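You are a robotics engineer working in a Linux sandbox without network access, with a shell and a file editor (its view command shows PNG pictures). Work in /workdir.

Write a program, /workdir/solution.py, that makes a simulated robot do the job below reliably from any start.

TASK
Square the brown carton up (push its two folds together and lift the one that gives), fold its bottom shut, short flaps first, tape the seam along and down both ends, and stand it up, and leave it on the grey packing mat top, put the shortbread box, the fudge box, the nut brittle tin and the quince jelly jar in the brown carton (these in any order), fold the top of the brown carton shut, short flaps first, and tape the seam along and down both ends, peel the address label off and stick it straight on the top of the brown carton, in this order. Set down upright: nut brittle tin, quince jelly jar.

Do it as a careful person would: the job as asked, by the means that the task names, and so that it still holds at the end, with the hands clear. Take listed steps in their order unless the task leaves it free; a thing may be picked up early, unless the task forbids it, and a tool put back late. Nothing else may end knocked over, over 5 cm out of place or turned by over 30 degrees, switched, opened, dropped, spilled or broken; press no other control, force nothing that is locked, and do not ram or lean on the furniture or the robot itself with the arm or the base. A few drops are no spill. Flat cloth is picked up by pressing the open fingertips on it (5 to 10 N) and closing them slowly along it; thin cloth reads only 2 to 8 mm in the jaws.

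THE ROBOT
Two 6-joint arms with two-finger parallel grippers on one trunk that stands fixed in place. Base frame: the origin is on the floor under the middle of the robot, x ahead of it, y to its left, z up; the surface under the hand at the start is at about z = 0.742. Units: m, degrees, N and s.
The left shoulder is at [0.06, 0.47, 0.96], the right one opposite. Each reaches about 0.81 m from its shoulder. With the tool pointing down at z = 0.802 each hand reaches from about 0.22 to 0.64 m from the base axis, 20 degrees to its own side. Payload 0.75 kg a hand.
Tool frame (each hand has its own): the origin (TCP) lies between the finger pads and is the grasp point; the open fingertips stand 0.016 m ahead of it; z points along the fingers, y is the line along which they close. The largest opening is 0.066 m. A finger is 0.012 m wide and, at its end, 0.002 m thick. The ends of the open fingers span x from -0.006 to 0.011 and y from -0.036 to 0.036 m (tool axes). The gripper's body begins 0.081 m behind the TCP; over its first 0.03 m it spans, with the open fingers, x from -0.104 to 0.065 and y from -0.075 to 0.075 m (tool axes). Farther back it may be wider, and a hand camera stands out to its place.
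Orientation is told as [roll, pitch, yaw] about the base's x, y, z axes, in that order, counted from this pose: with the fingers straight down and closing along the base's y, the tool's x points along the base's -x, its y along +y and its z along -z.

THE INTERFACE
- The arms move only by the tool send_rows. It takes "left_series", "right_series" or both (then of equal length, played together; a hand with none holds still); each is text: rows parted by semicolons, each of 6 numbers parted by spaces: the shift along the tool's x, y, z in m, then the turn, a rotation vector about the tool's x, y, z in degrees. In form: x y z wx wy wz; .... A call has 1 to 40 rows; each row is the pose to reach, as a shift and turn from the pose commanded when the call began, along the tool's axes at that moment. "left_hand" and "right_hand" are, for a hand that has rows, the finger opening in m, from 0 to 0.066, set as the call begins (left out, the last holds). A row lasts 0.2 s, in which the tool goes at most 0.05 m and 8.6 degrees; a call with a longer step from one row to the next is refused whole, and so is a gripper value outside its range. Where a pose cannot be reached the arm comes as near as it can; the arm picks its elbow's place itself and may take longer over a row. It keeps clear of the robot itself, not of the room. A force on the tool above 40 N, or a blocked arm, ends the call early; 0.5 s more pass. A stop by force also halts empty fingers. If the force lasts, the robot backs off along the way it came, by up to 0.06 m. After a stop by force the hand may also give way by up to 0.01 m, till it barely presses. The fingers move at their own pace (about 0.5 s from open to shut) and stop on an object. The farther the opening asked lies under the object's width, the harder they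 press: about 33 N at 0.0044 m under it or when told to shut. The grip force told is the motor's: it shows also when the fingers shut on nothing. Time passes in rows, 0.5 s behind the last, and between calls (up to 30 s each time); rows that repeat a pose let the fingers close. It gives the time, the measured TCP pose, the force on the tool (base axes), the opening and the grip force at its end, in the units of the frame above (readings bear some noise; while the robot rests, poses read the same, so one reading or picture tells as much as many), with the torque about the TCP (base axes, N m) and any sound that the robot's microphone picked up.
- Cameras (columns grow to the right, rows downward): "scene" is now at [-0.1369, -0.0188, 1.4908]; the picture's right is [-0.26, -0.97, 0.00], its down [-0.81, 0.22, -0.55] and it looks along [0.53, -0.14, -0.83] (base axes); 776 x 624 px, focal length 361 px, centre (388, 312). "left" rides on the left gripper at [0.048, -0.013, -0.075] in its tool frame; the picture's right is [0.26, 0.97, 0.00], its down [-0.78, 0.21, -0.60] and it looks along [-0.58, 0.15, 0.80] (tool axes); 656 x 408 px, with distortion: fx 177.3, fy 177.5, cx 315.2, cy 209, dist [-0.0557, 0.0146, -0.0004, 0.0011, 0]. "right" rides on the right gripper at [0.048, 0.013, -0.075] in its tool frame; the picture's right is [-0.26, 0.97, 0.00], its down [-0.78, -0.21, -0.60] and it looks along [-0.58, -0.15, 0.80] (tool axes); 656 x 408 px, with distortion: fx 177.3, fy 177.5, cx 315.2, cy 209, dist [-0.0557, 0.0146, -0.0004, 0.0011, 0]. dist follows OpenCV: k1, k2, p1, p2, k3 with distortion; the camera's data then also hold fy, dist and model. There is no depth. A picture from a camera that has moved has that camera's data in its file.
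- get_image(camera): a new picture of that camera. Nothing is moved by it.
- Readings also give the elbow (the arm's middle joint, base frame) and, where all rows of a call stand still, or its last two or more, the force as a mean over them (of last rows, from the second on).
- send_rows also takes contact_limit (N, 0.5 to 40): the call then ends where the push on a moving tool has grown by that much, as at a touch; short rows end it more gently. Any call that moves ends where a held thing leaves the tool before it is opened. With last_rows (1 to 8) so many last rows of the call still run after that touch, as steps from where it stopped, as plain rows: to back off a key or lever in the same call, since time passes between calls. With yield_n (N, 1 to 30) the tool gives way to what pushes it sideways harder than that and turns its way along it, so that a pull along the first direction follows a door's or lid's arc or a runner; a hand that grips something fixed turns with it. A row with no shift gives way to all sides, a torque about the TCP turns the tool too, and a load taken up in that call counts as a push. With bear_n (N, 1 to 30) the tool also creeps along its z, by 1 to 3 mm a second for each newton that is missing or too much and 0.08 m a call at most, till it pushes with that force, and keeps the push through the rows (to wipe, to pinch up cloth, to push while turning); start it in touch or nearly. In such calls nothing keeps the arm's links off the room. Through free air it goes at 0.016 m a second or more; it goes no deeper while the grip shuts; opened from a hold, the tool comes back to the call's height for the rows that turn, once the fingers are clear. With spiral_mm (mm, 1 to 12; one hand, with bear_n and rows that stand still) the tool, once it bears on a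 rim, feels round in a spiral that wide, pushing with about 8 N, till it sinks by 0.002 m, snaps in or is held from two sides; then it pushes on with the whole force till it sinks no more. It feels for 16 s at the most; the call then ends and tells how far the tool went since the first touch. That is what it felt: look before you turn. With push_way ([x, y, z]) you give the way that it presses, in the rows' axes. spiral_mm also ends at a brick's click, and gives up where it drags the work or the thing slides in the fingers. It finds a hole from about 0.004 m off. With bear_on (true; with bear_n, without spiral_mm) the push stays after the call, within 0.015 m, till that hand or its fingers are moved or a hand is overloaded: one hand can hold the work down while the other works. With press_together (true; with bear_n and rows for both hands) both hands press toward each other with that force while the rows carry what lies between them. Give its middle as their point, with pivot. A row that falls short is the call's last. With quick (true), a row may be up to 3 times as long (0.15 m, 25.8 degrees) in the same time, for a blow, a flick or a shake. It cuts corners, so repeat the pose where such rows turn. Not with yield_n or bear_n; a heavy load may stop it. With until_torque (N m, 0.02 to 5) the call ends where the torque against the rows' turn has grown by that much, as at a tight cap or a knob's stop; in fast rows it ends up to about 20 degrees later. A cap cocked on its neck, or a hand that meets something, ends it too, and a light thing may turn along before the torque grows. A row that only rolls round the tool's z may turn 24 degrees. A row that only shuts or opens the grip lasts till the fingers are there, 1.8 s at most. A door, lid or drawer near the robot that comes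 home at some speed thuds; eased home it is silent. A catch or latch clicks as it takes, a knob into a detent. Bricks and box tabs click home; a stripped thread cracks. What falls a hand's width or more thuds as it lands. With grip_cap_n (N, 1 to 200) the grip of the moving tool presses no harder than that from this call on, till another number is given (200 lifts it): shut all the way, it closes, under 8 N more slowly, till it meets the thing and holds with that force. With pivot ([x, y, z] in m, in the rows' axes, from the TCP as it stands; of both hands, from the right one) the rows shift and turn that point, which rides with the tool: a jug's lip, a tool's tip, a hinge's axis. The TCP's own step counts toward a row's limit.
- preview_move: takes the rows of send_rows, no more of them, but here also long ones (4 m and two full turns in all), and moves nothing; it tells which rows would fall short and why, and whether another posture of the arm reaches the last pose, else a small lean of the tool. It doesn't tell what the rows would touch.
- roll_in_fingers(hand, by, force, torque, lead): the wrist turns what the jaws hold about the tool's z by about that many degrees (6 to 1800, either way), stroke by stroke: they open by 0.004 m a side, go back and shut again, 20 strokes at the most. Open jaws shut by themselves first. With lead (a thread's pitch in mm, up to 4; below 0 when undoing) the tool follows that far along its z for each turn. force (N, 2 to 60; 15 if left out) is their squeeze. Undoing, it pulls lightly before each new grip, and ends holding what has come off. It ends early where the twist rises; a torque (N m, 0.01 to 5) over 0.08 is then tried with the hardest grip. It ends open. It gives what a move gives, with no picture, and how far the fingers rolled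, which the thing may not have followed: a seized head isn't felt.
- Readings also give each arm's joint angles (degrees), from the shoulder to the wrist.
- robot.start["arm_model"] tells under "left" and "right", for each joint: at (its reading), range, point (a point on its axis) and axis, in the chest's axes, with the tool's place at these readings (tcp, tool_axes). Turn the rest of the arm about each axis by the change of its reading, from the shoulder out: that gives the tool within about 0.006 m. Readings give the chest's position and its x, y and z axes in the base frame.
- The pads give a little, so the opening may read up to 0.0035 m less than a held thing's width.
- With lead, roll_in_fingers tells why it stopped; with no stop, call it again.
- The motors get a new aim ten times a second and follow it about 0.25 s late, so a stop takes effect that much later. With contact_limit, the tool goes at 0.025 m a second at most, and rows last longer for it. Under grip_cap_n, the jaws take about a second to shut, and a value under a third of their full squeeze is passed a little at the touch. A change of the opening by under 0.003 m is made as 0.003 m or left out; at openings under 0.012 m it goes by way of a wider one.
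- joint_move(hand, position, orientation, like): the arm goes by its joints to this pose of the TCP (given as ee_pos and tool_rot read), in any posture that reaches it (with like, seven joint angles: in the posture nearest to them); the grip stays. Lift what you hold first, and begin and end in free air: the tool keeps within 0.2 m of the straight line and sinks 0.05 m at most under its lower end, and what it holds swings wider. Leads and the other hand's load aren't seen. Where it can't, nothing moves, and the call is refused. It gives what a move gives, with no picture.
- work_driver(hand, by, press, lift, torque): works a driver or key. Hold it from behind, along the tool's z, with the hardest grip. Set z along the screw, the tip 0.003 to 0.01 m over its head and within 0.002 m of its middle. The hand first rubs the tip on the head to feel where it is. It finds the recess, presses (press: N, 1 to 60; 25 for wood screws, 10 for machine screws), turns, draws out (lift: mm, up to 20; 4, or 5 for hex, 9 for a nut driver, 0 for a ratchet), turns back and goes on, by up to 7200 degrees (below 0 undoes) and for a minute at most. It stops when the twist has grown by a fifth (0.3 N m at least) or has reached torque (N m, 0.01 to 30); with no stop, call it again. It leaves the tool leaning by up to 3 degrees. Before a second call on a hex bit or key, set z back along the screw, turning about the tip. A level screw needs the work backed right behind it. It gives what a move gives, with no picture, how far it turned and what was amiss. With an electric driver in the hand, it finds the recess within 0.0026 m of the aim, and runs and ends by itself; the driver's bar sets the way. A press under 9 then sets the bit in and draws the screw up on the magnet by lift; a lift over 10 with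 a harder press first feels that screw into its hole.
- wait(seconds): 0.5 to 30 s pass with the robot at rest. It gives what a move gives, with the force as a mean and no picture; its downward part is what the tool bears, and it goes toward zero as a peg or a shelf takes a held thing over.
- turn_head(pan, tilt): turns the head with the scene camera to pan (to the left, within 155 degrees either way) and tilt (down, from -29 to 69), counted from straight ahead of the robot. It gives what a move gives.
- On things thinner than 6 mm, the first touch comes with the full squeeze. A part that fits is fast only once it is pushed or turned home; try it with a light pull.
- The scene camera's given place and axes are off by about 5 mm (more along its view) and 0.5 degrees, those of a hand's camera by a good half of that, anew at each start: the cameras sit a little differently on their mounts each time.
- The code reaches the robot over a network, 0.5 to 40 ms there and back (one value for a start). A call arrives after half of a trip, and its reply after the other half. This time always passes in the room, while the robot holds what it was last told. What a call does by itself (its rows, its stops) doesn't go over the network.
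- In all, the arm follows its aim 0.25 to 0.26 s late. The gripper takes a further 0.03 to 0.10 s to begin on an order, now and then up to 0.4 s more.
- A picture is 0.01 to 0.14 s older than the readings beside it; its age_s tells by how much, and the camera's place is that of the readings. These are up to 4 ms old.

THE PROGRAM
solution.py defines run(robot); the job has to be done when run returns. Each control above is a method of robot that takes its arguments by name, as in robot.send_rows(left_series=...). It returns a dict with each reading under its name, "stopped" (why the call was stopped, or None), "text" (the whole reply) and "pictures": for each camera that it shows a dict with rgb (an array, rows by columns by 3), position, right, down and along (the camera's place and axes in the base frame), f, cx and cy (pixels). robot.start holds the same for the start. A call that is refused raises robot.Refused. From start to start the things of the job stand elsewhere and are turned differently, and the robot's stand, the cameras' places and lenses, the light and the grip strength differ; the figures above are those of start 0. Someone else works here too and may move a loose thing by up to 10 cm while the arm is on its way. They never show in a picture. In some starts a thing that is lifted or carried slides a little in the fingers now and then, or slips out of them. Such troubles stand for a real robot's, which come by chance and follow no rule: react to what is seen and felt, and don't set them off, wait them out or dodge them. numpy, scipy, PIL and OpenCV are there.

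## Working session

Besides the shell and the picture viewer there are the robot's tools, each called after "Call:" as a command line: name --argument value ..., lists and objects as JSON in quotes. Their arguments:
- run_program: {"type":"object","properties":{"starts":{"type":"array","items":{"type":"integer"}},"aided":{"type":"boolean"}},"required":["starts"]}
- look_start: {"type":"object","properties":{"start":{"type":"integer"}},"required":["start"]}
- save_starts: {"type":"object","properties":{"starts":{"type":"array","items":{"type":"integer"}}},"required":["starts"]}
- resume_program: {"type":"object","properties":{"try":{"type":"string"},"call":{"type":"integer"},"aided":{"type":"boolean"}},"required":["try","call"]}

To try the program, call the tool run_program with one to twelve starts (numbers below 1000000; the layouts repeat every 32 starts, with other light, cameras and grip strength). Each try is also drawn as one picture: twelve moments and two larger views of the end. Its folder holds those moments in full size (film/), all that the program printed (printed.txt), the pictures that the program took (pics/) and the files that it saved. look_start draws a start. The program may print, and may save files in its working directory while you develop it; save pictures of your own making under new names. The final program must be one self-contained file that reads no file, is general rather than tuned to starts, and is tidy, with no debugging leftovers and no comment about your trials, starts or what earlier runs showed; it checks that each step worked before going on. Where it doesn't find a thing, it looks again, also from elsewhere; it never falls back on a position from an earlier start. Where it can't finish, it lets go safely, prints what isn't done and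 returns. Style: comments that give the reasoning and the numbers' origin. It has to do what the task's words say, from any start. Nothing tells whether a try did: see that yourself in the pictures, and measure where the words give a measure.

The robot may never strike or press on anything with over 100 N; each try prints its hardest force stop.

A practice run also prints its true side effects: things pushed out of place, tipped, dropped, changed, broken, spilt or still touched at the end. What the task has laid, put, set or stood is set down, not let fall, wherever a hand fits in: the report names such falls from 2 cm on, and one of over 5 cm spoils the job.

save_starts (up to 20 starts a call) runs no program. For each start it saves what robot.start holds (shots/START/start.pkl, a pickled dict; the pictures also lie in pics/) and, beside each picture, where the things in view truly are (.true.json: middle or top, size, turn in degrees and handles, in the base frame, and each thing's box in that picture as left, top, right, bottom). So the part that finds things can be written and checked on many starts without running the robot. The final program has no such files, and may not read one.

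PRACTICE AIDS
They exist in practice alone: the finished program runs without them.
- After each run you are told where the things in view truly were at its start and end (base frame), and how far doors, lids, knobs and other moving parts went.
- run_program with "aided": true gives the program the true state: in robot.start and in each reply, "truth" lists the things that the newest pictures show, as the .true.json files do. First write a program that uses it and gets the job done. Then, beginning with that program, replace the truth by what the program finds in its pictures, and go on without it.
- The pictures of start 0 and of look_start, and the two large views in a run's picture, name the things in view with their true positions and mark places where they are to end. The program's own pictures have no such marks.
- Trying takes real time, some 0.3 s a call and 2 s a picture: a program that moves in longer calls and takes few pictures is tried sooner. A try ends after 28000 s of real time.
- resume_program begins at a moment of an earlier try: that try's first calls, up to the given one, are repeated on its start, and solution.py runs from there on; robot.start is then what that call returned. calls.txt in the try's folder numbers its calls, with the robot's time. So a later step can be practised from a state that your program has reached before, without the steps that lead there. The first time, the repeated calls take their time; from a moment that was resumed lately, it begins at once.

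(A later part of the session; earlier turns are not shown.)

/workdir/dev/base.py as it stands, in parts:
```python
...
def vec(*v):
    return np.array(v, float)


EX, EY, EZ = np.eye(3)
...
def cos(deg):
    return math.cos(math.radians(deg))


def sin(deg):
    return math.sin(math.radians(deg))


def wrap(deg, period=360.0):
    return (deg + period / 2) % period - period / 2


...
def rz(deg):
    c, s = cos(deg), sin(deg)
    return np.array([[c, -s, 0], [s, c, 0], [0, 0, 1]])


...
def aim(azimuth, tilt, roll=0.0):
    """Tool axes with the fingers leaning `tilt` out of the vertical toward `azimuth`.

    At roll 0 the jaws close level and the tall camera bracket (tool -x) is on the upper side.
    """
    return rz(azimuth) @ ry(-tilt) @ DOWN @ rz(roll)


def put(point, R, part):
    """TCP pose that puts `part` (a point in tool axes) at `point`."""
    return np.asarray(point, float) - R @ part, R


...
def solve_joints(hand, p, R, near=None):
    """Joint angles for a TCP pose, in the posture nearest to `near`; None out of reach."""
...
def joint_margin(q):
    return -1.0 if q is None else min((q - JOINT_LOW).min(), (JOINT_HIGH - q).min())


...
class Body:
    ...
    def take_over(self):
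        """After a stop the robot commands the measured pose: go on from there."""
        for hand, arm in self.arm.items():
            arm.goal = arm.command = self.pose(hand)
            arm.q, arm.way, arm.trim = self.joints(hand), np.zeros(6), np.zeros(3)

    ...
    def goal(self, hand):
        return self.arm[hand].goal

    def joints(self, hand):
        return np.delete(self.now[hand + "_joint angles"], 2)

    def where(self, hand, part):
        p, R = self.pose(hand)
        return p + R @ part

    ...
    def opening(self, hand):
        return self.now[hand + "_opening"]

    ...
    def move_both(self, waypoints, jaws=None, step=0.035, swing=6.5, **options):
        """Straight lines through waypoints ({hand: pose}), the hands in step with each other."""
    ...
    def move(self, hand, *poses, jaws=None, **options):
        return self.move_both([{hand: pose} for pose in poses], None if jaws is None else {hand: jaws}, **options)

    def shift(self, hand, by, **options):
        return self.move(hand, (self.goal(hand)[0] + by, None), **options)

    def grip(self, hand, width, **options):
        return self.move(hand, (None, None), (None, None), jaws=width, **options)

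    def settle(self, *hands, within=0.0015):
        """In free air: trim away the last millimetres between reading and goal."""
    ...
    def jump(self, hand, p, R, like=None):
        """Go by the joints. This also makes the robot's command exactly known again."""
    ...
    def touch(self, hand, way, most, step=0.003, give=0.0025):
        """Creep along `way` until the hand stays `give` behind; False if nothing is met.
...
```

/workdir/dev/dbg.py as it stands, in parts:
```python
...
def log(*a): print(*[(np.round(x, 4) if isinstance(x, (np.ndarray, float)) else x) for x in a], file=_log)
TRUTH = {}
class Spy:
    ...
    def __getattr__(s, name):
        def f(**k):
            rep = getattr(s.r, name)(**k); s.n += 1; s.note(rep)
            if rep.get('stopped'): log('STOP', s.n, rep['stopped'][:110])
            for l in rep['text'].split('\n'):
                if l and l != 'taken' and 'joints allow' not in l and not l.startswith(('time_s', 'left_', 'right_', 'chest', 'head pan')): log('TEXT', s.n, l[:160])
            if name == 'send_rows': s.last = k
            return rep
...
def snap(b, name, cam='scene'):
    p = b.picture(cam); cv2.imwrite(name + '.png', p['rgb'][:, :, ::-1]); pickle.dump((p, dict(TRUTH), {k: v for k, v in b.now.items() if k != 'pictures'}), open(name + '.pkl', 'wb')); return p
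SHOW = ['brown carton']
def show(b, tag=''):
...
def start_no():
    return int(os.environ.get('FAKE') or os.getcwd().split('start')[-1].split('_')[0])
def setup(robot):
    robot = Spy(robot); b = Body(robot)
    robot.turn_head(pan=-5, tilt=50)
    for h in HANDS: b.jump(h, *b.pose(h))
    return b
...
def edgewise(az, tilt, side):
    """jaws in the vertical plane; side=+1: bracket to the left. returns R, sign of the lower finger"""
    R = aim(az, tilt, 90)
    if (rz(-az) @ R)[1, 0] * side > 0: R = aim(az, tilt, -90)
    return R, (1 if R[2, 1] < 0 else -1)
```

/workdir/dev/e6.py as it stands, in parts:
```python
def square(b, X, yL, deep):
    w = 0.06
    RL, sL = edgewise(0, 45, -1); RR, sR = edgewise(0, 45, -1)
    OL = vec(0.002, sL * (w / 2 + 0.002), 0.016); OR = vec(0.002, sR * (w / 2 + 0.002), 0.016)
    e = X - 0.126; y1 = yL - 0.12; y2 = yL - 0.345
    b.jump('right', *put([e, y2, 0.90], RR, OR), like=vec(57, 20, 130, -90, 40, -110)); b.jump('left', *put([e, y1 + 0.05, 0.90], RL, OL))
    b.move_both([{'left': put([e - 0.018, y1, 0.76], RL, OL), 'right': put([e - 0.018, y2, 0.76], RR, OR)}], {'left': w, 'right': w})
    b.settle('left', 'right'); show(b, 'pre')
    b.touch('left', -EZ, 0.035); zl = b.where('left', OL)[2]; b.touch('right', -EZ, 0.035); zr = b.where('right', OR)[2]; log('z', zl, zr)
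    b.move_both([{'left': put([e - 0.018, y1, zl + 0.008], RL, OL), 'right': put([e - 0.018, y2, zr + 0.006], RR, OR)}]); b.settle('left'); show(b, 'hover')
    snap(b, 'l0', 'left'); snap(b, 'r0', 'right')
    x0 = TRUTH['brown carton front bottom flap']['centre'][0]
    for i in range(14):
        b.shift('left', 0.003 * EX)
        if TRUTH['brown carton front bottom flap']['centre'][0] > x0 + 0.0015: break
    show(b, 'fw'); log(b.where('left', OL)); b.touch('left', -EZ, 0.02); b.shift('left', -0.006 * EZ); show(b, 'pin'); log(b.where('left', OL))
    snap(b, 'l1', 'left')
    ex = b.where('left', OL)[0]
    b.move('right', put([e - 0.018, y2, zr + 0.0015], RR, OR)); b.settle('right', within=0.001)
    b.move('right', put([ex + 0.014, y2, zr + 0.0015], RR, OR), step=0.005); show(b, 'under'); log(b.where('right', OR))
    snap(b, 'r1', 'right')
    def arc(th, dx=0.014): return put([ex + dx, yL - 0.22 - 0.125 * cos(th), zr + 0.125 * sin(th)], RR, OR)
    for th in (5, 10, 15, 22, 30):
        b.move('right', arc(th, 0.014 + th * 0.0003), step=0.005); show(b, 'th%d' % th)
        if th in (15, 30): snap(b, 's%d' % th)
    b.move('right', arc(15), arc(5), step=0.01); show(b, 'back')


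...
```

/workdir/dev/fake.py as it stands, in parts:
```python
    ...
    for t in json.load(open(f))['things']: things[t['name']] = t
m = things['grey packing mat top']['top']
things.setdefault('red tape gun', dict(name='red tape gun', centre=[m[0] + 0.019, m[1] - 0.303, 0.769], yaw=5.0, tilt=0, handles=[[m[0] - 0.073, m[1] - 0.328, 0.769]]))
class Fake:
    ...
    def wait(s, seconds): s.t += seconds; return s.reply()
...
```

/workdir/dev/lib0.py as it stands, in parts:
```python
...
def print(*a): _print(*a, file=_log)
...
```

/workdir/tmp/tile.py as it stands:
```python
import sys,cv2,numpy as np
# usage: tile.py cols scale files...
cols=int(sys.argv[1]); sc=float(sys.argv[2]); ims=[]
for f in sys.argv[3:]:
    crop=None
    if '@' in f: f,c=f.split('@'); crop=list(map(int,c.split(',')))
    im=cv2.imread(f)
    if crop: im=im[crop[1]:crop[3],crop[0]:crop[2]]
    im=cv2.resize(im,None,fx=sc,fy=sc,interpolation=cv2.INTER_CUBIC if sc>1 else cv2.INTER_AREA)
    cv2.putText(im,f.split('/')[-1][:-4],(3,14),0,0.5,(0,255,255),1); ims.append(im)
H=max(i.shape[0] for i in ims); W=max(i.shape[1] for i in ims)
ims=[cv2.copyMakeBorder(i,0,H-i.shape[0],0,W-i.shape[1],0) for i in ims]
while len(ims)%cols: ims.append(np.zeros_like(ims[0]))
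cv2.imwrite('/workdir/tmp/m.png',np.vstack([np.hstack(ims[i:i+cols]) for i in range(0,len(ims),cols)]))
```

View /workdir/tmp/m.png

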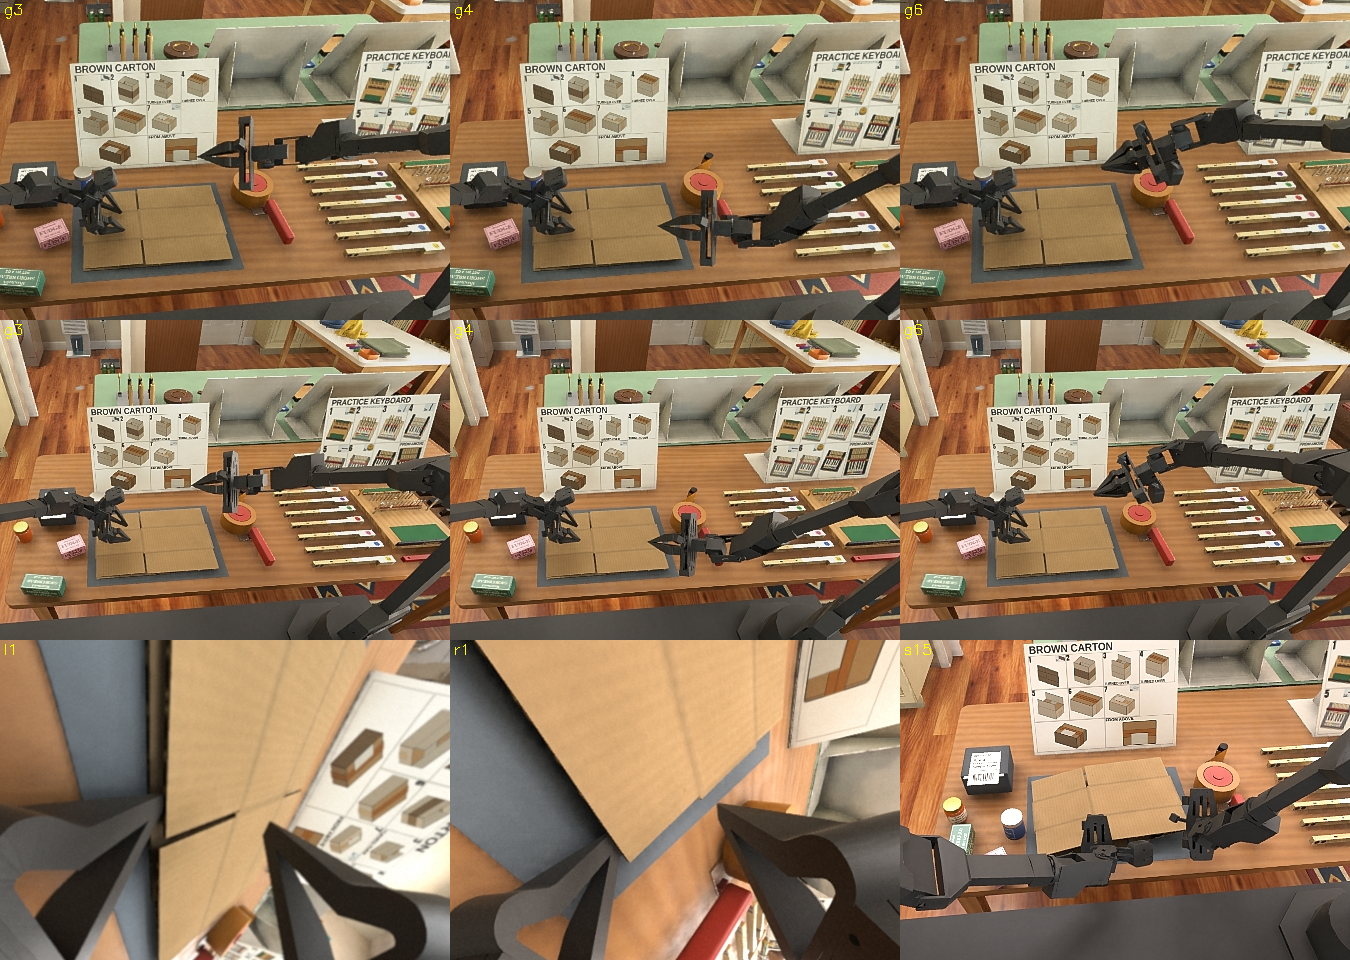

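```bash
cd /workdir
sed -i "s/'joints allow' not in l and/'joints allow' not in l and 'stops so far' not in l and not l.startswith('stopped in') and/" dev/dbg.py
cat > dev/e7.py <<'E'
def square(b, X, yL):
    w = 0.06
    RL, sL = edgewise(0, 45, -1); RR, sR = edgewise(50, 45, 1)
    OL = vec(0.002, sL * (w / 2 + 0.002), 0.016); OR = vec(0.002, sR * (w / 2 + 0.002), 0.016)
    e = X - 0.126; y1 = yL - 0.12; xr = X - 0.045; yr = yL - 0.37
    b.jump('right', *put([xr, yr, 0.90], RR, OR)); b.jump('left', *put([e, y1 + 0.05, 0.90], RL, OL))
    b.move_both([{'left': put([e - 0.018, y1, 0.752], RL, OL), 'right': put([xr, yr - 0.018, 0.752], RR, OR)}], {'left': w, 'right': w})
    b.touch('left', -EZ, 0.035); zl = b.where('left', OL)[2]; b.touch('right', -EZ, 0.035); zr = b.where('right', OR)[2]; log('z', zl, zr)
    b.move_both([{'left': put([e - 0.018, y1, zl + 0.010], RL, OL), 'right': put([xr, yr - 0.018, zr + 0.003], RR, OR)}]); show(b, 'hover')
    x0 = TRUTH['brown carton front bottom flap']['centre'][0]; b.shift('left', 0.012 * EX)
    for i in range(14):
        b.shift('left', 0.003 * EX)
        if TRUTH['brown carton front bottom flap']['centre'][0] > x0 + 0.0015: break
    b.touch('left', -EZ, 0.02); b.shift('left', -0.012 * EZ); show(b, 'pin'); log(b.where('left', OL))
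    b.move('right', put([xr, yr - 0.018, zr + 0.0015], RR, OR)); b.settle('right', within=0.001)
    b.touch('right', EY, 0.04); show(b, 'under'); f = b.where('right', OR); log(f)
    snap(b, 'r1', 'right')
    def arc(th, out=0.0):
        R = edgewise(50 + min(th, 60) / 3, 45 + min(th, 40) / 2, 1)[0]
        return put([f[0], f[1] + 0.003 + 0.15 * (1 - cos(th)) - out, zr + 0.15 * sin(th) - 0.01 * sin(th)], R, OR)
    for th in (5, 10, 20, 30, 45, 60):
        b.move('right', arc(th), step=0.006); show(b, 'th%d' % th)
    snap(b, 's60')
    b.move('right', arc(50), arc(40), step=0.008); show(b, 'back40')
    b.move('right', arc(30), step=0.008); show(b, 'back30')
    b.move('right', arc(45), arc(60), arc(75), arc(90), step=0.008); show(b, 'th90')
    b.move('right', arc(105), step=0.008); show(b, 'th105'); snap(b, 's105')
    b.move('right', arc(90), step=0.008); show(b, 'back90')
    b.move('right', arc(75), step=0.008); show(b, 'back75')
    b.move('right', arc(70, 0.04), step=0.008); show(b, 'off'); b.wait(5); show(b, 'wait'); snap(b, 's2')

def gunR(t, phi):
    x = -t * cos(phi) - EZ * sin(phi); y = EZ * cos(phi) - t * sin(phi); return np.stack([x, y, np.cross(x, y)], 1)

def gun(b, X, yL):
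    b.move_both([{'right': ([0.36, -0.40, 0.98], aim(5, 0)), 'left': ([X, yL - 0.1, 0.9], aim(-90, 45))}], {'right': 0.045, 'left': 0.06})
    g = dict(centre=[0.479, -0.413, 0.769], yaw=5); G = rz(g['yaw']); roll = vec(*g['centre']) + G @ vec(0.0305, 0.009, 0)
    tcp = roll + G @ vec(-0.078, -0.027, -0.006); R = aim(g['yaw'], 0)
    Rg = aim(0, 32); part = Rg.T @ (vec(0.11, -0.058, 0) - vec(-0.0835, -0.028, -0.006))
    b.move_both([{'right': (tcp - 0.06 * R[:, 2], R), 'left': ([X, yL - 0.1, 0.775], None)}]); b.settle('right')
    b.touch('left', -EZ, 0.04); b.shift('left', -0.012 * EZ)
    b.move('right', (tcp, R), step=0.015)
    b.grip('right', 0.0); show(b, 'grip')
    b.move('right', (tcp + 0.17 * EZ, R), step=0.015); show(b, 'up'); snap(b, 'g2', 'right')
    def at(x, z, phi): return put([x, yL - 0.29, z], gunR(-EX, phi) @ Rg, part)
    b.move('right', (vec(0.45, -0.33, 1.02), aim(-10, 0)), at(X + 0.08, 0.86, 50), at(X + 0.08, 0.79, 50)); b.settle('right'); show(b, 'use'); snap(b, 'g3')
    b.touch('right', -EZ, 0.05, give=0.006); show(b, 'touch'); log(b.where('right', part))
    z = (b.goal('right')[0] + b.goal('right')[1] @ part)[2] - 0.002
    for dx in (0.06, 0.03, 0.0, -0.03, -0.06):
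        b.move('right', at(X + dx, z, 50), step=0.008); show(b, 'roll %.4f' % b.opening('right'))
    snap(b, 'g4'); snap(b, 'g4l', 'left')
    for phi in (80, 110, 130, 145):
        try: b.move('right', *[at(X - 0.06, z, phi - k) for k in (15, 8, 0)], step=0.015); show(b, 'phi%d %.4f' % (phi, b.opening('right')))
        except Stuck as e: log(e); b.take_over(); phi -= 15; break
    snap(b, 'g5'); snap(b, 'g5l', 'left')
    b.move('right', at(X - 0.075, z + 0.005, phi), step=0.008); show(b, 'pull')
    b.move('right', at(X - 0.11, z + 0.06, phi - 10), step=0.015); show(b, 'off'); snap(b, 'g6'); snap(b, 'g6l', 'left')

def run(robot):
    s = start_no()
    b = setup(robot); m = TRUTH['grey packing mat top']['top']
    if s == 3: square(b, m[0], m[1] + 0.185)
    else: SHOW[:] = ['red tape gun']; gun(b, m[0], m[1] + 0.185)
E
./mk e7; for s in 3 26; do python3 dev/fake.py $s; done; grep reach tmp/fake/log.txt
```

```text
fake 3 calls 3 Traceback (most recent call last):
  File "/workdir/dev/fake.py", line 40, in <module>
    if s == 3: square(b, m[0], m[1] + 0.185)
    b.jump('right', *put([xr, yr, 0.90], RR, OR)); b.jump('left', *put([e, y1 + 0.05, 0.90], RL, OL))
    raise Stuck("the %s hand cannot reach %s %s" % (hand, np.round(p, 3), q if q is None else q.round()))
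<run_path>.Stuck: the right hand cannot reach [ 0.421 -0.285  0.934] [ 16.  -3. 131.  65.  26. 182.]

fake 26 ok: calls 45 time 52
the right hand cannot reach [ 0.569 -0.209  0.835] [  9.  77.  26.  67. 101. 127.]
```

```bash
cd /workdir && python3 - <<'E'
s=open('dev/e7.py').read()
s=s.replace("b.jump('right', *put([xr, yr, 0.90], RR, OR));","b.jump('right', *put([xr, yr, 0.90], RR, OR), like=vec(16,-3,131,-115,-26,2));")
s=s.replace("def at(x, z, phi): return put([x, yL - 0.29, z], gunR(-EX, phi) @ Rg, part)","def at(x, z, phi): return put([X, yL - 0.27 - (x - X), z], gunR(EY, phi) @ Rg, part)")
s=s.replace("b.move('right', (vec(0.45, -0.33, 1.02), aim(-10, 0)), at(X + 0.08, 0.86, 50), at(X + 0.08, 0.79, 50))","b.move('right', (vec(0.45, -0.33, 1.02), aim(-10, 0))); b.jump('right', *at(X + 0.08, 0.88, 50), like=vec(50,10,130,-100,60,-60)); log(b.joints('right')); b.move('right', at(X + 0.08, 0.79, 50))")
s=s.replace("[X, yL - 0.1, 0.9], aim(-90, 45)","[X+0.03, yL - 0.03, 0.9], aim(-80, 40)").replace("[X, yL - 0.1, 0.775]","[X+0.03, yL - 0.03, 0.775]")
s=s.replace("(0.06, 0.03, 0.0, -0.03, -0.06)","(0.06, 0.03, 0.0, -0.03)").replace("X - 0.06, z, phi","X - 0.03, z, phi").replace("X - 0.075","X - 0.045").replace("X - 0.11,","X - 0.08,")
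open('dev/e7.py','w').write(s)
E
./mk e7; for s in 3 26; do python3 dev/fake.py $s; done; cut -c1-100 tmp/fake/log.txt | grep -v '^#'
```

```text
fake 3 ok: calls 68 time 71
fake 26 ok: calls 44 time 48
[  57.0369   19.1762   91.2873  -69.5124   72.5276 -121.1176]
[ 0.46  -0.275  0.739]
the right hand cannot reach [ 0.466 -0.293  0.885] [  27.   13.  139. -167.   36.   29.]
```

```bash
cd /workdir && sed -i 's/like=vec(50,10,130,-100,60,-60)/like=vec(57,19,91,110,-72,59)/' dev/e7.py && ./mk e7; for s in 26; do python3 dev/fake.py $s; done; cut -c1-100 tmp/fake/log.txt | grep -v '^#'
```

```text
fake 26 ok: calls 43 time 46
[ 57.0369  19.1762  91.2873 110.4876 -72.6676  58.8824]
[ 0.46  -0.275  0.739]
the right hand cannot reach [ 0.466 -0.259  0.909] [ 36.  10. 132.  48. -29. 172.]
```

```bash
cd /workdir && cat > tmp/k2.py <<'E'
import sys; sys.path.insert(0,'/workdir/dev')
from base import *
np.set_printoptions(precision=0,suppress=True)
def gunR(t,phi):
    x=-t*cos(phi)-EZ*sin(phi); y=EZ*cos(phi)-t*sin(phi); return np.stack([x,y,np.cross(x,y)],1)
Rg = aim(0, 32); part = Rg.T @ (vec(0.11, -0.058, 0) - vec(-0.0835, -0.028, -0.006))
for hd in range(60,300,15):
  t=rz(hd)[:,0]; C=vec(0.44,-0.2,0.765)
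  path=[(C-t*d,50) for d in np.arange(0.06,-0.061,-0.02)]+[(C+t*0.06,p) for p in range(55,151,5)]
  for flip in (0,1):
    q=solve_joints('right',*put(path[0][0],gunR(t,50)@Rg,part))
    if q is None: continue
    if flip: q=wrap(q+vec(0,0,0,180,-2*q[4],180))
    q0=q; m=99; s=99
    for p,phi in path:
        q=solve_joints('right',*put(p,gunR(t,phi)@Rg,part),q); m=min(m,joint_margin(q))
        if q is None: break
        s=min(s,abs(q[4]))
    if m>-5 and q is not None: print(hd,flip,round(m),round(s),q0,q)
E
python3 tmp/k2.py
```

```text
(no output)
```

```bash
cd /workdir && python3 - <<'E'
s=open('tmp/k2.py').read()
s=s.replace("m=min(m,joint_margin(q))\n        if q is None: break","\n        if joint_margin(q)<-5: break").replace("if m>-5 and q is not None: print(hd,flip,round(m),round(s),q0,q)","if phi>110: print(hd,flip,phi,round(s),q0,q)").replace("range(60,300,15)","range(0,360,15)").replace("q=solve_joints('right',*put(p,gunR(t,phi)@Rg,part),q); \n","q=solve_joints('right',*put(p,gunR(t,phi)@Rg,part),q)\n").replace("range(55,151,5)","range(55,171,5)")
exec(s)
E
```

```text
Traceback (most recent call last):
  File "<stdin>", line 3, in <module>
  File "<string>", line 18, in <module>
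TypeError: 'NoneType' object is not subscriptable
```

```bash
cd /workdir && cat > tmp/k2.py <<'E'
import sys; sys.path.insert(0,'/workdir/dev')
from base import *
np.set_printoptions(precision=0,suppress=True)
def gunR(t,phi):
    x=-t*cos(phi)-EZ*sin(phi); y=EZ*cos(phi)-t*sin(phi); return np.stack([x,y,np.cross(x,y)],1)
Rg = aim(0, 32); part = Rg.T @ (vec(0.11, -0.058, 0) - vec(-0.0835, -0.028, -0.006))
for hd in range(0,360,15):
  t=rz(hd)[:,0]; C=vec(0.44,-0.2,0.765)
  path=[(C-t*d,50) for d in np.arange(0.06,-0.061,-0.02)]+[(C+t*0.06,p) for p in range(55,171,5)]
  for flip in (0,1):
    q=solve_joints('right',*put(path[0][0],gunR(t,50)@Rg,part))
    if q is None: continue
    if flip: q=wrap(q+vec(0,0,0,180,-2*q[4],180))
    q0=q; s=99
    for p,phi in path:
        q=solve_joints('right',*put(p,gunR(t,phi)@Rg,part),q)
        if joint_margin(q)<-5: break
        s=min(s,abs(q[4]))
    if phi>120: print(hd,flip,phi,round(s),q0,q)
E
python3 tmp/k2.py
```

```text
Traceback (most recent call last):
  File "/workdir/tmp/k2.py", line 18, in <module>
    s=min(s,abs(q[4]))
                ~^^^
TypeError: 'NoneType' object is not subscriptable
```

```bash
cd /workdir && sed -i 's/return -1.0 if q is None else/return -180.0 if q is None else/' dev/base.py && python3 tmp/k2.py
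```

```text
90 0 130 28 [  60.   29.   98.  -75.   70. -102.] [  28.   10.  144. -171.   40.   41.]
180 0 150 39 [ 21.   8. 133. 110.  45.  -5.] None
195 0 135 58 [ 15.  13. 125.  89.  58.   2.] None
210 0 125 71 [ 11.  20. 114.  74.  71.   5.] None
```

```bash
cd /workdir && python3 - <<'E'
s=open('dev/e7.py').read()
s=s.replace("def at(x, z, phi): return put([X, yL - 0.27 - (x - X), z], gunR(EY, phi) @ Rg, part)","def at(x, z, phi): return put([x - 0.06, yL - 0.31, z], gunR(-EX, phi) @ Rg, part)")
s=s.replace("b.jump('right', *at(X + 0.08, 0.88, 50), like=vec(57,19,91,110,-72,59)); log(b.joints('right')); b.move('right', at(X + 0.08, 0.79, 50))","b.move('right', at(X + 0.14, 0.86, 50), at(X + 0.08, 0.79, 50))")
s=s.replace("[X+0.03, yL - 0.03, 0.9], aim(-80, 40)","[X, yL - 0.1, 0.9], aim(-90, 45)").replace("[X+0.03, yL - 0.03, 0.775]","[X, yL - 0.1, 0.775]").replace("(80, 110, 130, 145)","(80, 110, 130, 145, 155)").replace("phi -= 15","phi -= 10")
open('dev/e7.py','w').write(s)
E
./mk e7; for s in 26; do python3 dev/fake.py $s; done; cut -c1-100 tmp/fake/log.txt | grep -v '^#'
```

```text
fake 26 ok: calls 46 time 53
[ 0.48  -0.235  0.739]
the right hand cannot reach [ 0.549 -0.229  0.817] [  7.  73.  39.  66. 102. 123.]
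```

Call:
run_program --starts '[3,26]' --aided true

```text
start 3: the program ran to its end; ended at 56 s after 48 calls; force stops 0; side effects: parcel front bottom is still touched; picture: runs/016_start3/film.png
truly, at the start (base frame, m): grey packing mat top top [0.46, -0.11, 0.741], turned -90.0 degrees; shortbread box middle [0.375, 0.25, 0.76], turned -2.0 degrees; brown carton inside top [0.415, -0.035, 0.82], turned -90.0 degrees; fudge box middle [0.316, 0.156, 0.758], turned 25.0 degrees; nut brittle tin middle [0.424, 0.127, 0.771], turned -161.0 degrees; quince jelly jar middle [0.48, 0.274, 0.769], turned -54.0 degrees; address label middle [0.58, 0.2, 0.815], turned -90.0 degrees; brown carton front bottom flap middle [0.371, -0.035, 0.743], turned to 0.0 degrees (shut 90.0, open 0.0); brown carton left bottom flap middle [0.375, 0.0, 0.75], turned to 0.0 degrees (shut 90.0, open 0.0); brown carton back bottom flap middle [0.371, -0.185, 0.752], turned to 0.0 degrees (shut 90.0, open 0.0); brown carton left wall middle [0.46, 0.0, 0.75], turned to 2.0 degrees (shut 90.0, open 0.0); brown carton back wall middle [0.46, -0.185, 0.752], turned to 178.0 degrees (shut 90.0, open 0.0); label feeder middle [0.606, 0.2, 0.777], turned -90.0 degrees; brown carton left top flap middle [0.545, 0.0, 0.75], turned to 0.0 degrees (shut 90.0, open 0.0); brown carton front top flap middle [0.549, -0.035, 0.743], turned to 0.0 degrees (shut 90.0, open 0.0); brown carton back top flap middle [0.549, -0.185, 0.752], turned to 0.0 degrees (shut 90.0, open 0.0)
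truly, at the end (base frame, m): grey packing mat top top [0.46, -0.11, 0.741], turned -90.0 degrees; shortbread box middle [0.375, 0.25, 0.76], turned -2.0 degrees; brown carton inside top [0.42, -0.037, 0.82], turned -90.0 degrees; fudge box middle [0.316, 0.156, 0.758], turned 25.0 degrees; nut brittle tin middle [0.424, 0.127, 0.771], turned -161.0 degrees; quince jelly jar middle [0.48, 0.274, 0.769], turned -54.0 degrees; address label middle [0.58, 0.2, 0.815], turned -90.0 degrees; brown carton front bottom flap middle [0.376, -0.037, 0.743], turned to -0.1 degrees (shut 90.0, open 0.0); brown carton left bottom flap middle [0.38, -0.002, 0.749], turned to 0.4 degrees (shut 90.0, open 0.0); brown carton back bottom flap middle [0.375, -0.187, 0.752], turned to 0.0 degrees (shut 90.0, open 0.0); brown carton left wall middle [0.465, -0.002, 0.75], turned to 2.0 degrees (shut 90.0, open 0.0); brown carton right bottom flap middle [0.379, -0.222, 0.746], turned to -0.0 degrees (shut 90.0, open 0.0); brown carton back wall middle [0.464, -0.187, 0.752], turned to 178.0 degrees (shut 90.0, open 0.0); brown carton right wall middle [0.464, -0.223, 0.746], turned to 2.0 degrees (shut 90.0, open 0.0); brown carton front top flap middle [0.554, -0.038, 0.743], turned to 0.0 degrees (shut 90.0, open 0.0); brown carton left top flap middle [0.55, -0.002, 0.75], turned to 0.0 degrees (shut 90.0, open 0.0)
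truly, parts that move: brown carton front bottom flap turns from 90 (shut) to 0 (open) degrees: 0 at the start, -0.1 to 0 on the way, -0.1 at the end; brown carton left bottom flap turns from 90 (shut) to 0 (open) degrees: 0 at the start, 0 to 0.4 on the way, 0.4 at the end; brown carton back bottom flap turns from 90 (shut) to 0 (open) degrees: 0 at the start, 0 to 0 on the way, 0 at the end; brown carton left wall turns from 90 (shut) to 0 (open) degrees: 2 at the start, 2 to 2 on the way, 2 at the end; brown carton back wall turns from 90 (shut) to 0 (open) degrees: 178 at the start, 178 to 178 on the way, 178 at the end; brown carton left top flap turns from 90 (shut) to 0 (open) degrees: 0 at the start, 0 to 0 on the way, 0 at the end; brown carton front top flap turns from 90 (shut) to 0 (open) degrees: 0 at the start, 0 to 0 on the way, 0 at the end; brown carton back top flap turns from 90 (shut) to 0 (open) degrees: 0 at the start, 0 to 0 on the way, 0 at the end

start 26: the program ran to its end; ended at 53 s after 52 calls; force stops 0; side effects: parcel left is still touched; parcel gun is still touched; picture: runs/016_start26/film.png
truly, at the start (base frame, m): grey packing mat top top [0.46, -0.11, 0.741], turned -90.0 degrees; shortbread box middle [0.315, 0.218, 0.76], turned 80.0 degrees; brown carton inside top [0.415, -0.035, 0.82], turned -90.0 degrees; fudge box middle [0.446, 0.148, 0.758], turned -69.0 degrees; nut brittle tin middle [0.624, 0.066, 0.772], turned 6.0 degrees; quince jelly jar middle [0.51, 0.304, 0.769], turned 175.0 degrees; address label middle [0.58, 0.2, 0.815], turned -90.0 degrees; brown carton back bottom flap middle [0.371, -0.185, 0.752], turned to 0.0 degrees (shut 90.0, open 0.0); brown carton front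 bottom flap middle [0.371, -0.035, 0.743], turned to 0.0 degrees (shut 90.0, open 0.0); brown carton back wall middle [0.46, -0.185, 0.752], turned to 178.0 degrees (shut 90.0, open 0.0); brown carton left bottom flap middle [0.375, 0.0, 0.75], turned to 0.0 degrees (shut 90.0, open 0.0); brown carton left wall middle [0.46, 0.0, 0.75], turned to 2.0 degrees (shut 90.0, open 0.0); brown carton back top flap middle [0.549, -0.185, 0.752], turned to 0.0 degrees (shut 90.0, open 0.0); brown carton front top flap middle [0.549, -0.035, 0.743], turned to 0.0 degrees (shut 90.0, open 0.0); brown carton left top flap middle [0.545, 0.0, 0.75], turned to 0.0 degrees (shut 90.0, open 0.0); red tape gun middle [0.479, -0.413, 0.769], turned 5.0 degrees
truly, at the end (base frame, m): grey packing mat top top [0.46, -0.11, 0.741], turned -90.0 degrees; shortbread box middle [0.315, 0.218, 0.76], turned 80.0 degrees; brown carton inside top [0.423, -0.039, 0.82], turned -92.0 degrees; fudge box middle [0.446, 0.148, 0.758], turned -69.0 degrees; nut brittle tin middle [0.624, 0.066, 0.772], turned 6.0 degrees; quince jelly jar middle [0.51, 0.304, 0.769], turned 175.0 degrees; address label middle [0.58, 0.2, 0.815], turned -90.0 degrees; brown carton left wall middle [0.468, -0.005, 0.75], turned to 2.0 degrees (shut 90.0, open 0.0); red tape gun middle [0.462, -0.25, 0.858], turned -178.0 degrees; brown carton left top flap middle [0.553, -0.007, 0.75], turned to 0.0 degrees (shut 90.0, open 0.0); brown carton front top flap middle [0.556, -0.042, 0.743], turned to 0.1 degrees (shut 90.0, open 0.0); brown carton left bottom flap middle [0.383, -0.002, 0.75], turned to 0.0 degrees (shut 90.0, open 0.0); brown carton front bottom flap middle [0.378, -0.037, 0.743], turned to 0.1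 degrees (shut 90.0, open 0.0); brown carton back wall middle [0.463, -0.19, 0.752], turned to 178.0 degrees (shut 90.0, open 0.0); brown carton back top flap middle [0.552, -0.192, 0.752], turned to 0.0 degrees (shut 90.0, open 0.0); brown carton back bottom flap middle [0.374, -0.187, 0.752], turned to 0.4 degrees (shut 90.0, open 0.0)
truly, parts that move: brown carton back bottom flap turns from 90 (shut) to 0 (open) degrees: 0 at the start, 0 to 0.5 on the way, 0.4 at the end; brown carton front bottom flap turns from 90 (shut) to 0 (open) degrees: 0 at the start, 0 to 0.1 on the way, 0.1 at the end; brown carton back wall turns from 90 (shut) to 0 (open) degrees: 178 at the start, 178 to 178 on the way, 178 at the end; brown carton left bottom flap turns from 90 (shut) to 0 (open) degrees: 0 at the start, 0 to 0 on the way, 0 at the end; brown carton left wall turns from 90 (shut) to 0 (open) degrees: 2 at the start, 2 to 2 on the way, 2 at the end; brown carton back top flap turns from 90 (shut) to 0 (open) degrees: 0 at the start, 0 to 0 on the way, 0 at the end; brown carton front top flap turns from 90 (shut) to 0 (open) degrees: 0 at the start, 0 to 0.1 on the way, 0.1 at the end; brown carton left top flap turns from 90 (shut) to 0 (open) degrees: 0 at the start, 0 to 0 on the way, 0 at the end
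```

```bash
cd /workdir && for s in 3 26; do cat runs/016_start$s/log.txt | cut -c1-170; echo; done; python3 tmp/tile.py 3 1 runs/016_start26/g{4,5,6}.png@250,100,700,420 runs/016_start3/s{60,105,2}.png@200,120,650,440
```

```text
z 0.7377 0.7396
#19 hover wL2 | l e[-2  1 -1] F[ 2 -5 -4] r e[ 3 -2  1] F[ 4  0 -5]
#26 pin wL2 | l e[-1 -5  8] F[-3  6  9] r e[ 2 -2  1] F[ 3 -1 -4]
[ 0.3399 -0.0504  0.7405]
#30 under wL2 | l e[ 0 -5  8] F[-3  6  8] r e[ 0 -3 -1] F[-13  -8  13]
[ 0.4146 -0.3104  0.7399]
#32 th5 wL2 wR2 | l e[ 0 -6  8] F[-3  6  8] r e[1 1 1] F[ 5  1 -5]
#33 th10 wL2 wR2 | l e[ 0 -6  8] F[-3  7  8] r e[0 2 1] F[ 4  2 -5]
#34 th20 wL2 wR2 | l e[ 0 -6  8] F[-3  7  8] r e[0 2 2] F[ 3  1 -5]
#35 th30 wL2 wR2 | l e[ 0 -6  8] F[-4  7  9] r e[-1  2  2] F[ 1  0 -4]
#36 th45 wL2 wR2 | l e[ 0 -6  8] F[-2  6  8] r e[1 2 2] F[-1  0 -4]
#37 th60 wL2 wR2 | l e[ 0 -6  8] F[-2  5 10] r e[1 2 2] F[-1 -1 -4]
#39 back40 wL2 wR2 | l e[ 0 -6  8] F[-2  5  9] r e[1 2 1] F[1 0 3]
#40 back30 wL2 wR2 | l e[ 0 -6  8] F[-3  6  8] r e[0 1 0] F[2 0 2]
#41 th90 wL2 wR2 | l e[ 0 -6  7] F[-3  4  9] r e[1 1 1] F[-4 -3  2]
#42 th105 wL2 wR2 | l e[ 0 -6  7] F[-2  3  8] r e[-1  2  1] F[-4 -3  1]
#44 back90 wL2 wR2 | l e[ 0 -6  7] F[-2  3  9] r e[0 2 2] F[ 5  3 -3]
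#45 back75 wL2 wR2 | l e[ 0 -6  7] F[-2  3  8] r e[-1  2  1] F[ 6  2 -3]
#46 off wL2 wR2 | l e[ 0 -6  8] F[-2  3 10] r e[0 2 2] F[ 4  1 -4]
#47 wait wL2 wR2 | l e[ 1 -6  8] F[-3  4  8] r e[-1  2  2] F[ 4  2 -3]

#14 grip wL2 gun[0.479, -0.415, 0.769] y6 t0 | l e[ 5 -4 14] F[-6  6 12] r e[ 1 -1 -1] F[2 0 6]
#15 up wL2 gun[0.476, -0.411, 0.908] y7 t32 | l e[ 5 -5 14] F[-5  6 11] r e[-2  0 -3] F[ 3  1 -8]
#20 use wL2 gun[0.442, -0.244, 0.94] y-2 t91 | l e[ 5 -5 14] F[-3  4 11] r e[0 0 0] F[ 1  0 -8]
#36 touch wL2 gun[0.446, -0.244, 0.904] y-2 t91 | l e[ 6 -5 14] F[-2  2  8] r e[-1  3  6] F[-2  1  4]
[ 0.4839 -0.2305  0.7541]
#37 roll 0.0217 wL2 gun[0.429, -0.244, 0.903] y-2 t91 | l e[ 6 -5 14] F[-2  1  9] r e[2 3 8] F[ 5  2 -2]
#38 roll 0.0217 wL2 gun[0.4, -0.245, 0.903] y-3 t90 | l e[ 6 -5 14] F[-1  2 10] r e[3 3 8] F[ 4  0 -1]
#39 roll 0.0217 wL2 gun[0.371, -0.245, 0.903] y-3 t90 | l e[ 6 -5 14] F[-2  1 10] r e[3 2 8] F[ 4  0 -1]
#40 roll 0.0217 wL2 gun[0.34, -0.245, 0.902] y-4 t90 | l e[ 7 -5 13] F[0 1 9] r e[2 2 7] F[ 3  1 -1]
#43 phi80 0.0217 wL2 gun[0.414, -0.233, 0.915] y10 t93 | l e[ 7 -5 13] F[-1  1  9] r e[ 5  4 11] F[-3  0  6]
#44 phi110 0.0217 wL2 wR2 gun[0.476, -0.235, 0.881] y171 t93 | l e[ 7 -5 13] F[-1  1 10] r e[0 2 6] F[-5 -1  2]
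#45 phi130 0.0217 wL2 wR2 gun[0.511, -0.235, 0.843] y176 t94 | l e[ 7 -5 13] F[-1  2 10] r e[1 3 6] F[-9 -1  2]
#46 phi145 0.0217 wL2 wR2 gun[0.532, -0.234, 0.835] y179 t94 | l e[ 8 -6 17] F[-1  1 11] r e[ 7 10 31] F[-1  3 19]
the right hand cannot reach [ 0.549 -0.229  0.823] [  7.  72.  40.  66. 102. 124.]
#49 pull wL2 wR2 gun[0.524, -0.236, 0.837] y179 t95 | l e[0 0 0] F[-2  0 10] r e[10  6 31] F[12  7 22]
#50 off wL2 wR2 gun[0.463, -0.25, 0.858] y-178 t91 | l e[-1  1 -4] F[0 0 9] r e[ -6  -9 -25] F[ 9  0 -7]
```

View /workdir/tmp/m.png

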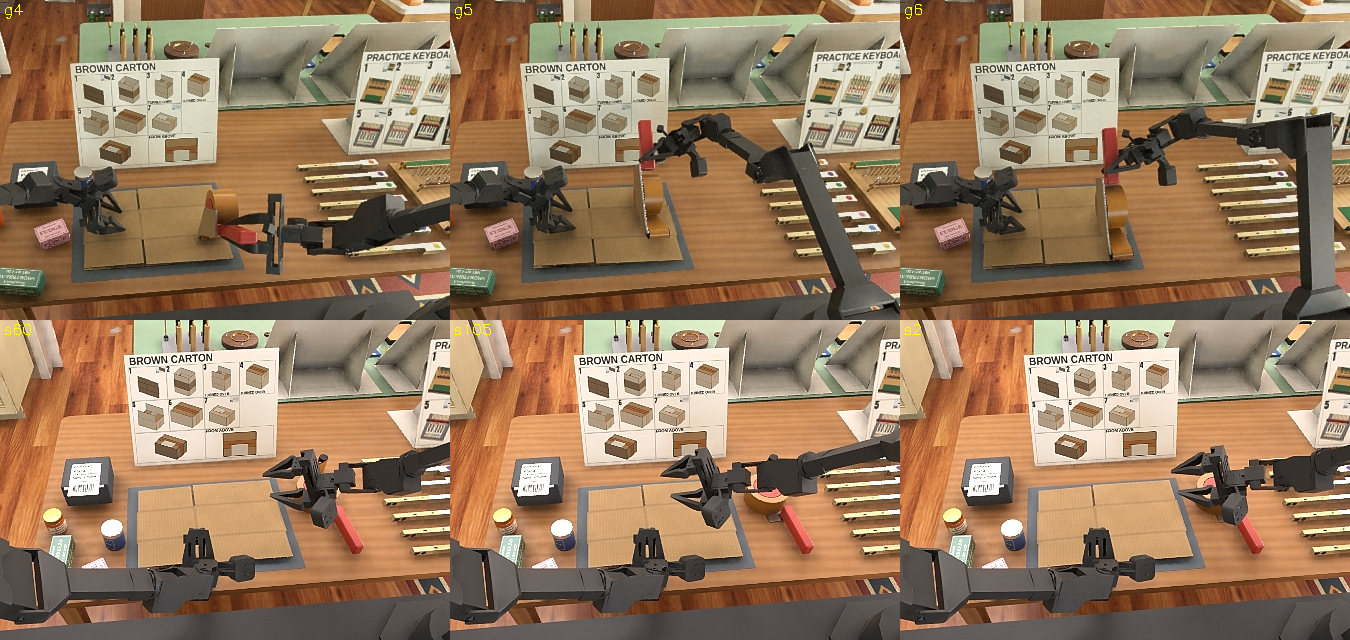

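```bash
cd /workdir && python3 tmp/tile.py 3 3.2 runs/016_start26/g{3,4,6}.png@400,255,540,385 runs/016_start26/g{4l,5l,6l}.png@265,190,405,320
```

```text
(no output)
```

View /workdir/tmp/m.png

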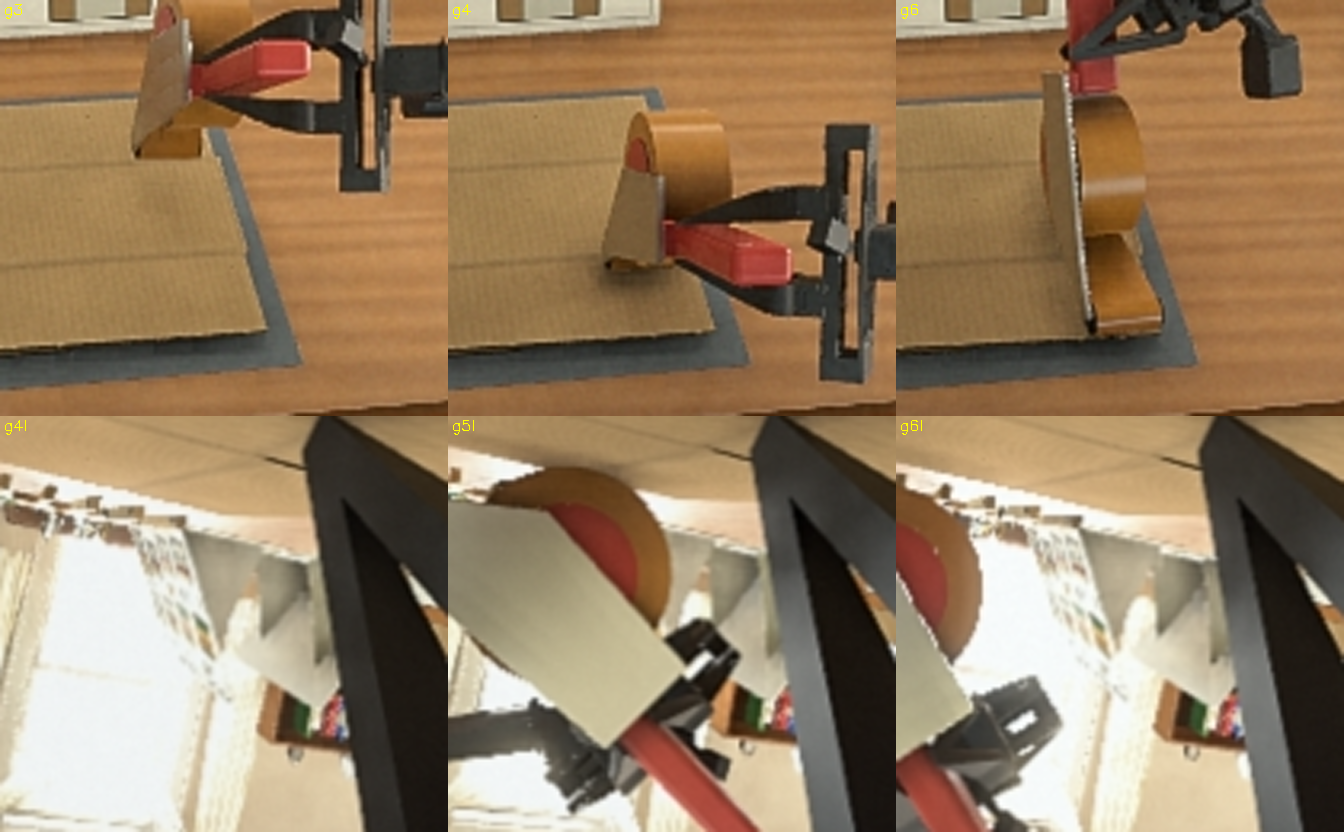

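```bash
cd /workdir && python3 - <<'E'
s=open('dev/e7.py').read()
s=s.replace("""    b.move('right', put([xr, yr - 0.018, zr + 0.0015], RR, OR)); b.settle('right', within=0.001)
    b.touch('right', EY, 0.04); show(b, 'under'); f = b.where('right', OR); log(f)""","""    b.move('right', put([xr, yr + 0.012, zr + 0.004], RR, OR), step=0.005); show(b, 'under'); f = b.where('right', OR); log(f)""")
s=s.replace("b.shift('left', -0.012 * EZ); show(b, 'pin')","b.shift('left', -0.018 * EZ); show(b, 'pin')")
s=s.replace("        b.move('right', arc(th), step=0.006); show(b, 'th%d' % th)\n","        b.move('right', arc(th), step=0.006); show(b, 'th%d' % th)\n        if th > 15 and TRUTH['brown carton left wall']['now'] < 5: snap(b, 's60'); return\n")
i=s.index("    b.touch('right', -EZ, 0.05, give=0.006)"); j=s.index("def run")
s=s[:i]+'''    for k, (phi, deep, x0, x1) in enumerate(((50, 0.018, 0.10, 0.02), (15, 0.008, 0.12, 0.05), (95, 0.008, 0.10, 0.02), (50, 0.008, 0.02, 0.10))):
        b.move('right', at(X + x0, 0.80, phi), at(X + x0, 0.765, phi)); b.move('right', at(X + x0, 0.755 - deep, phi), step=0.005); b.wait(2); show(b, 'press')
        b.move('right', at(X + x1, 0.755 - deep, phi), step=0.006); show(b, 'roll %.4f' % b.opening('right'))
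        b.move('right', at(X + x1, 0.80, phi), step=0.01); show(b, 'up'); snap(b, 'h%d' % k)

'''+s[j:]
open('dev/e7.py','w').write(s)
E
./mk e7; for s in 3 26; do python3 dev/fake.py $s; done
```

```text
fake 3 ok: calls 40 time 36
fake 26 ok: calls 39 time 68
```

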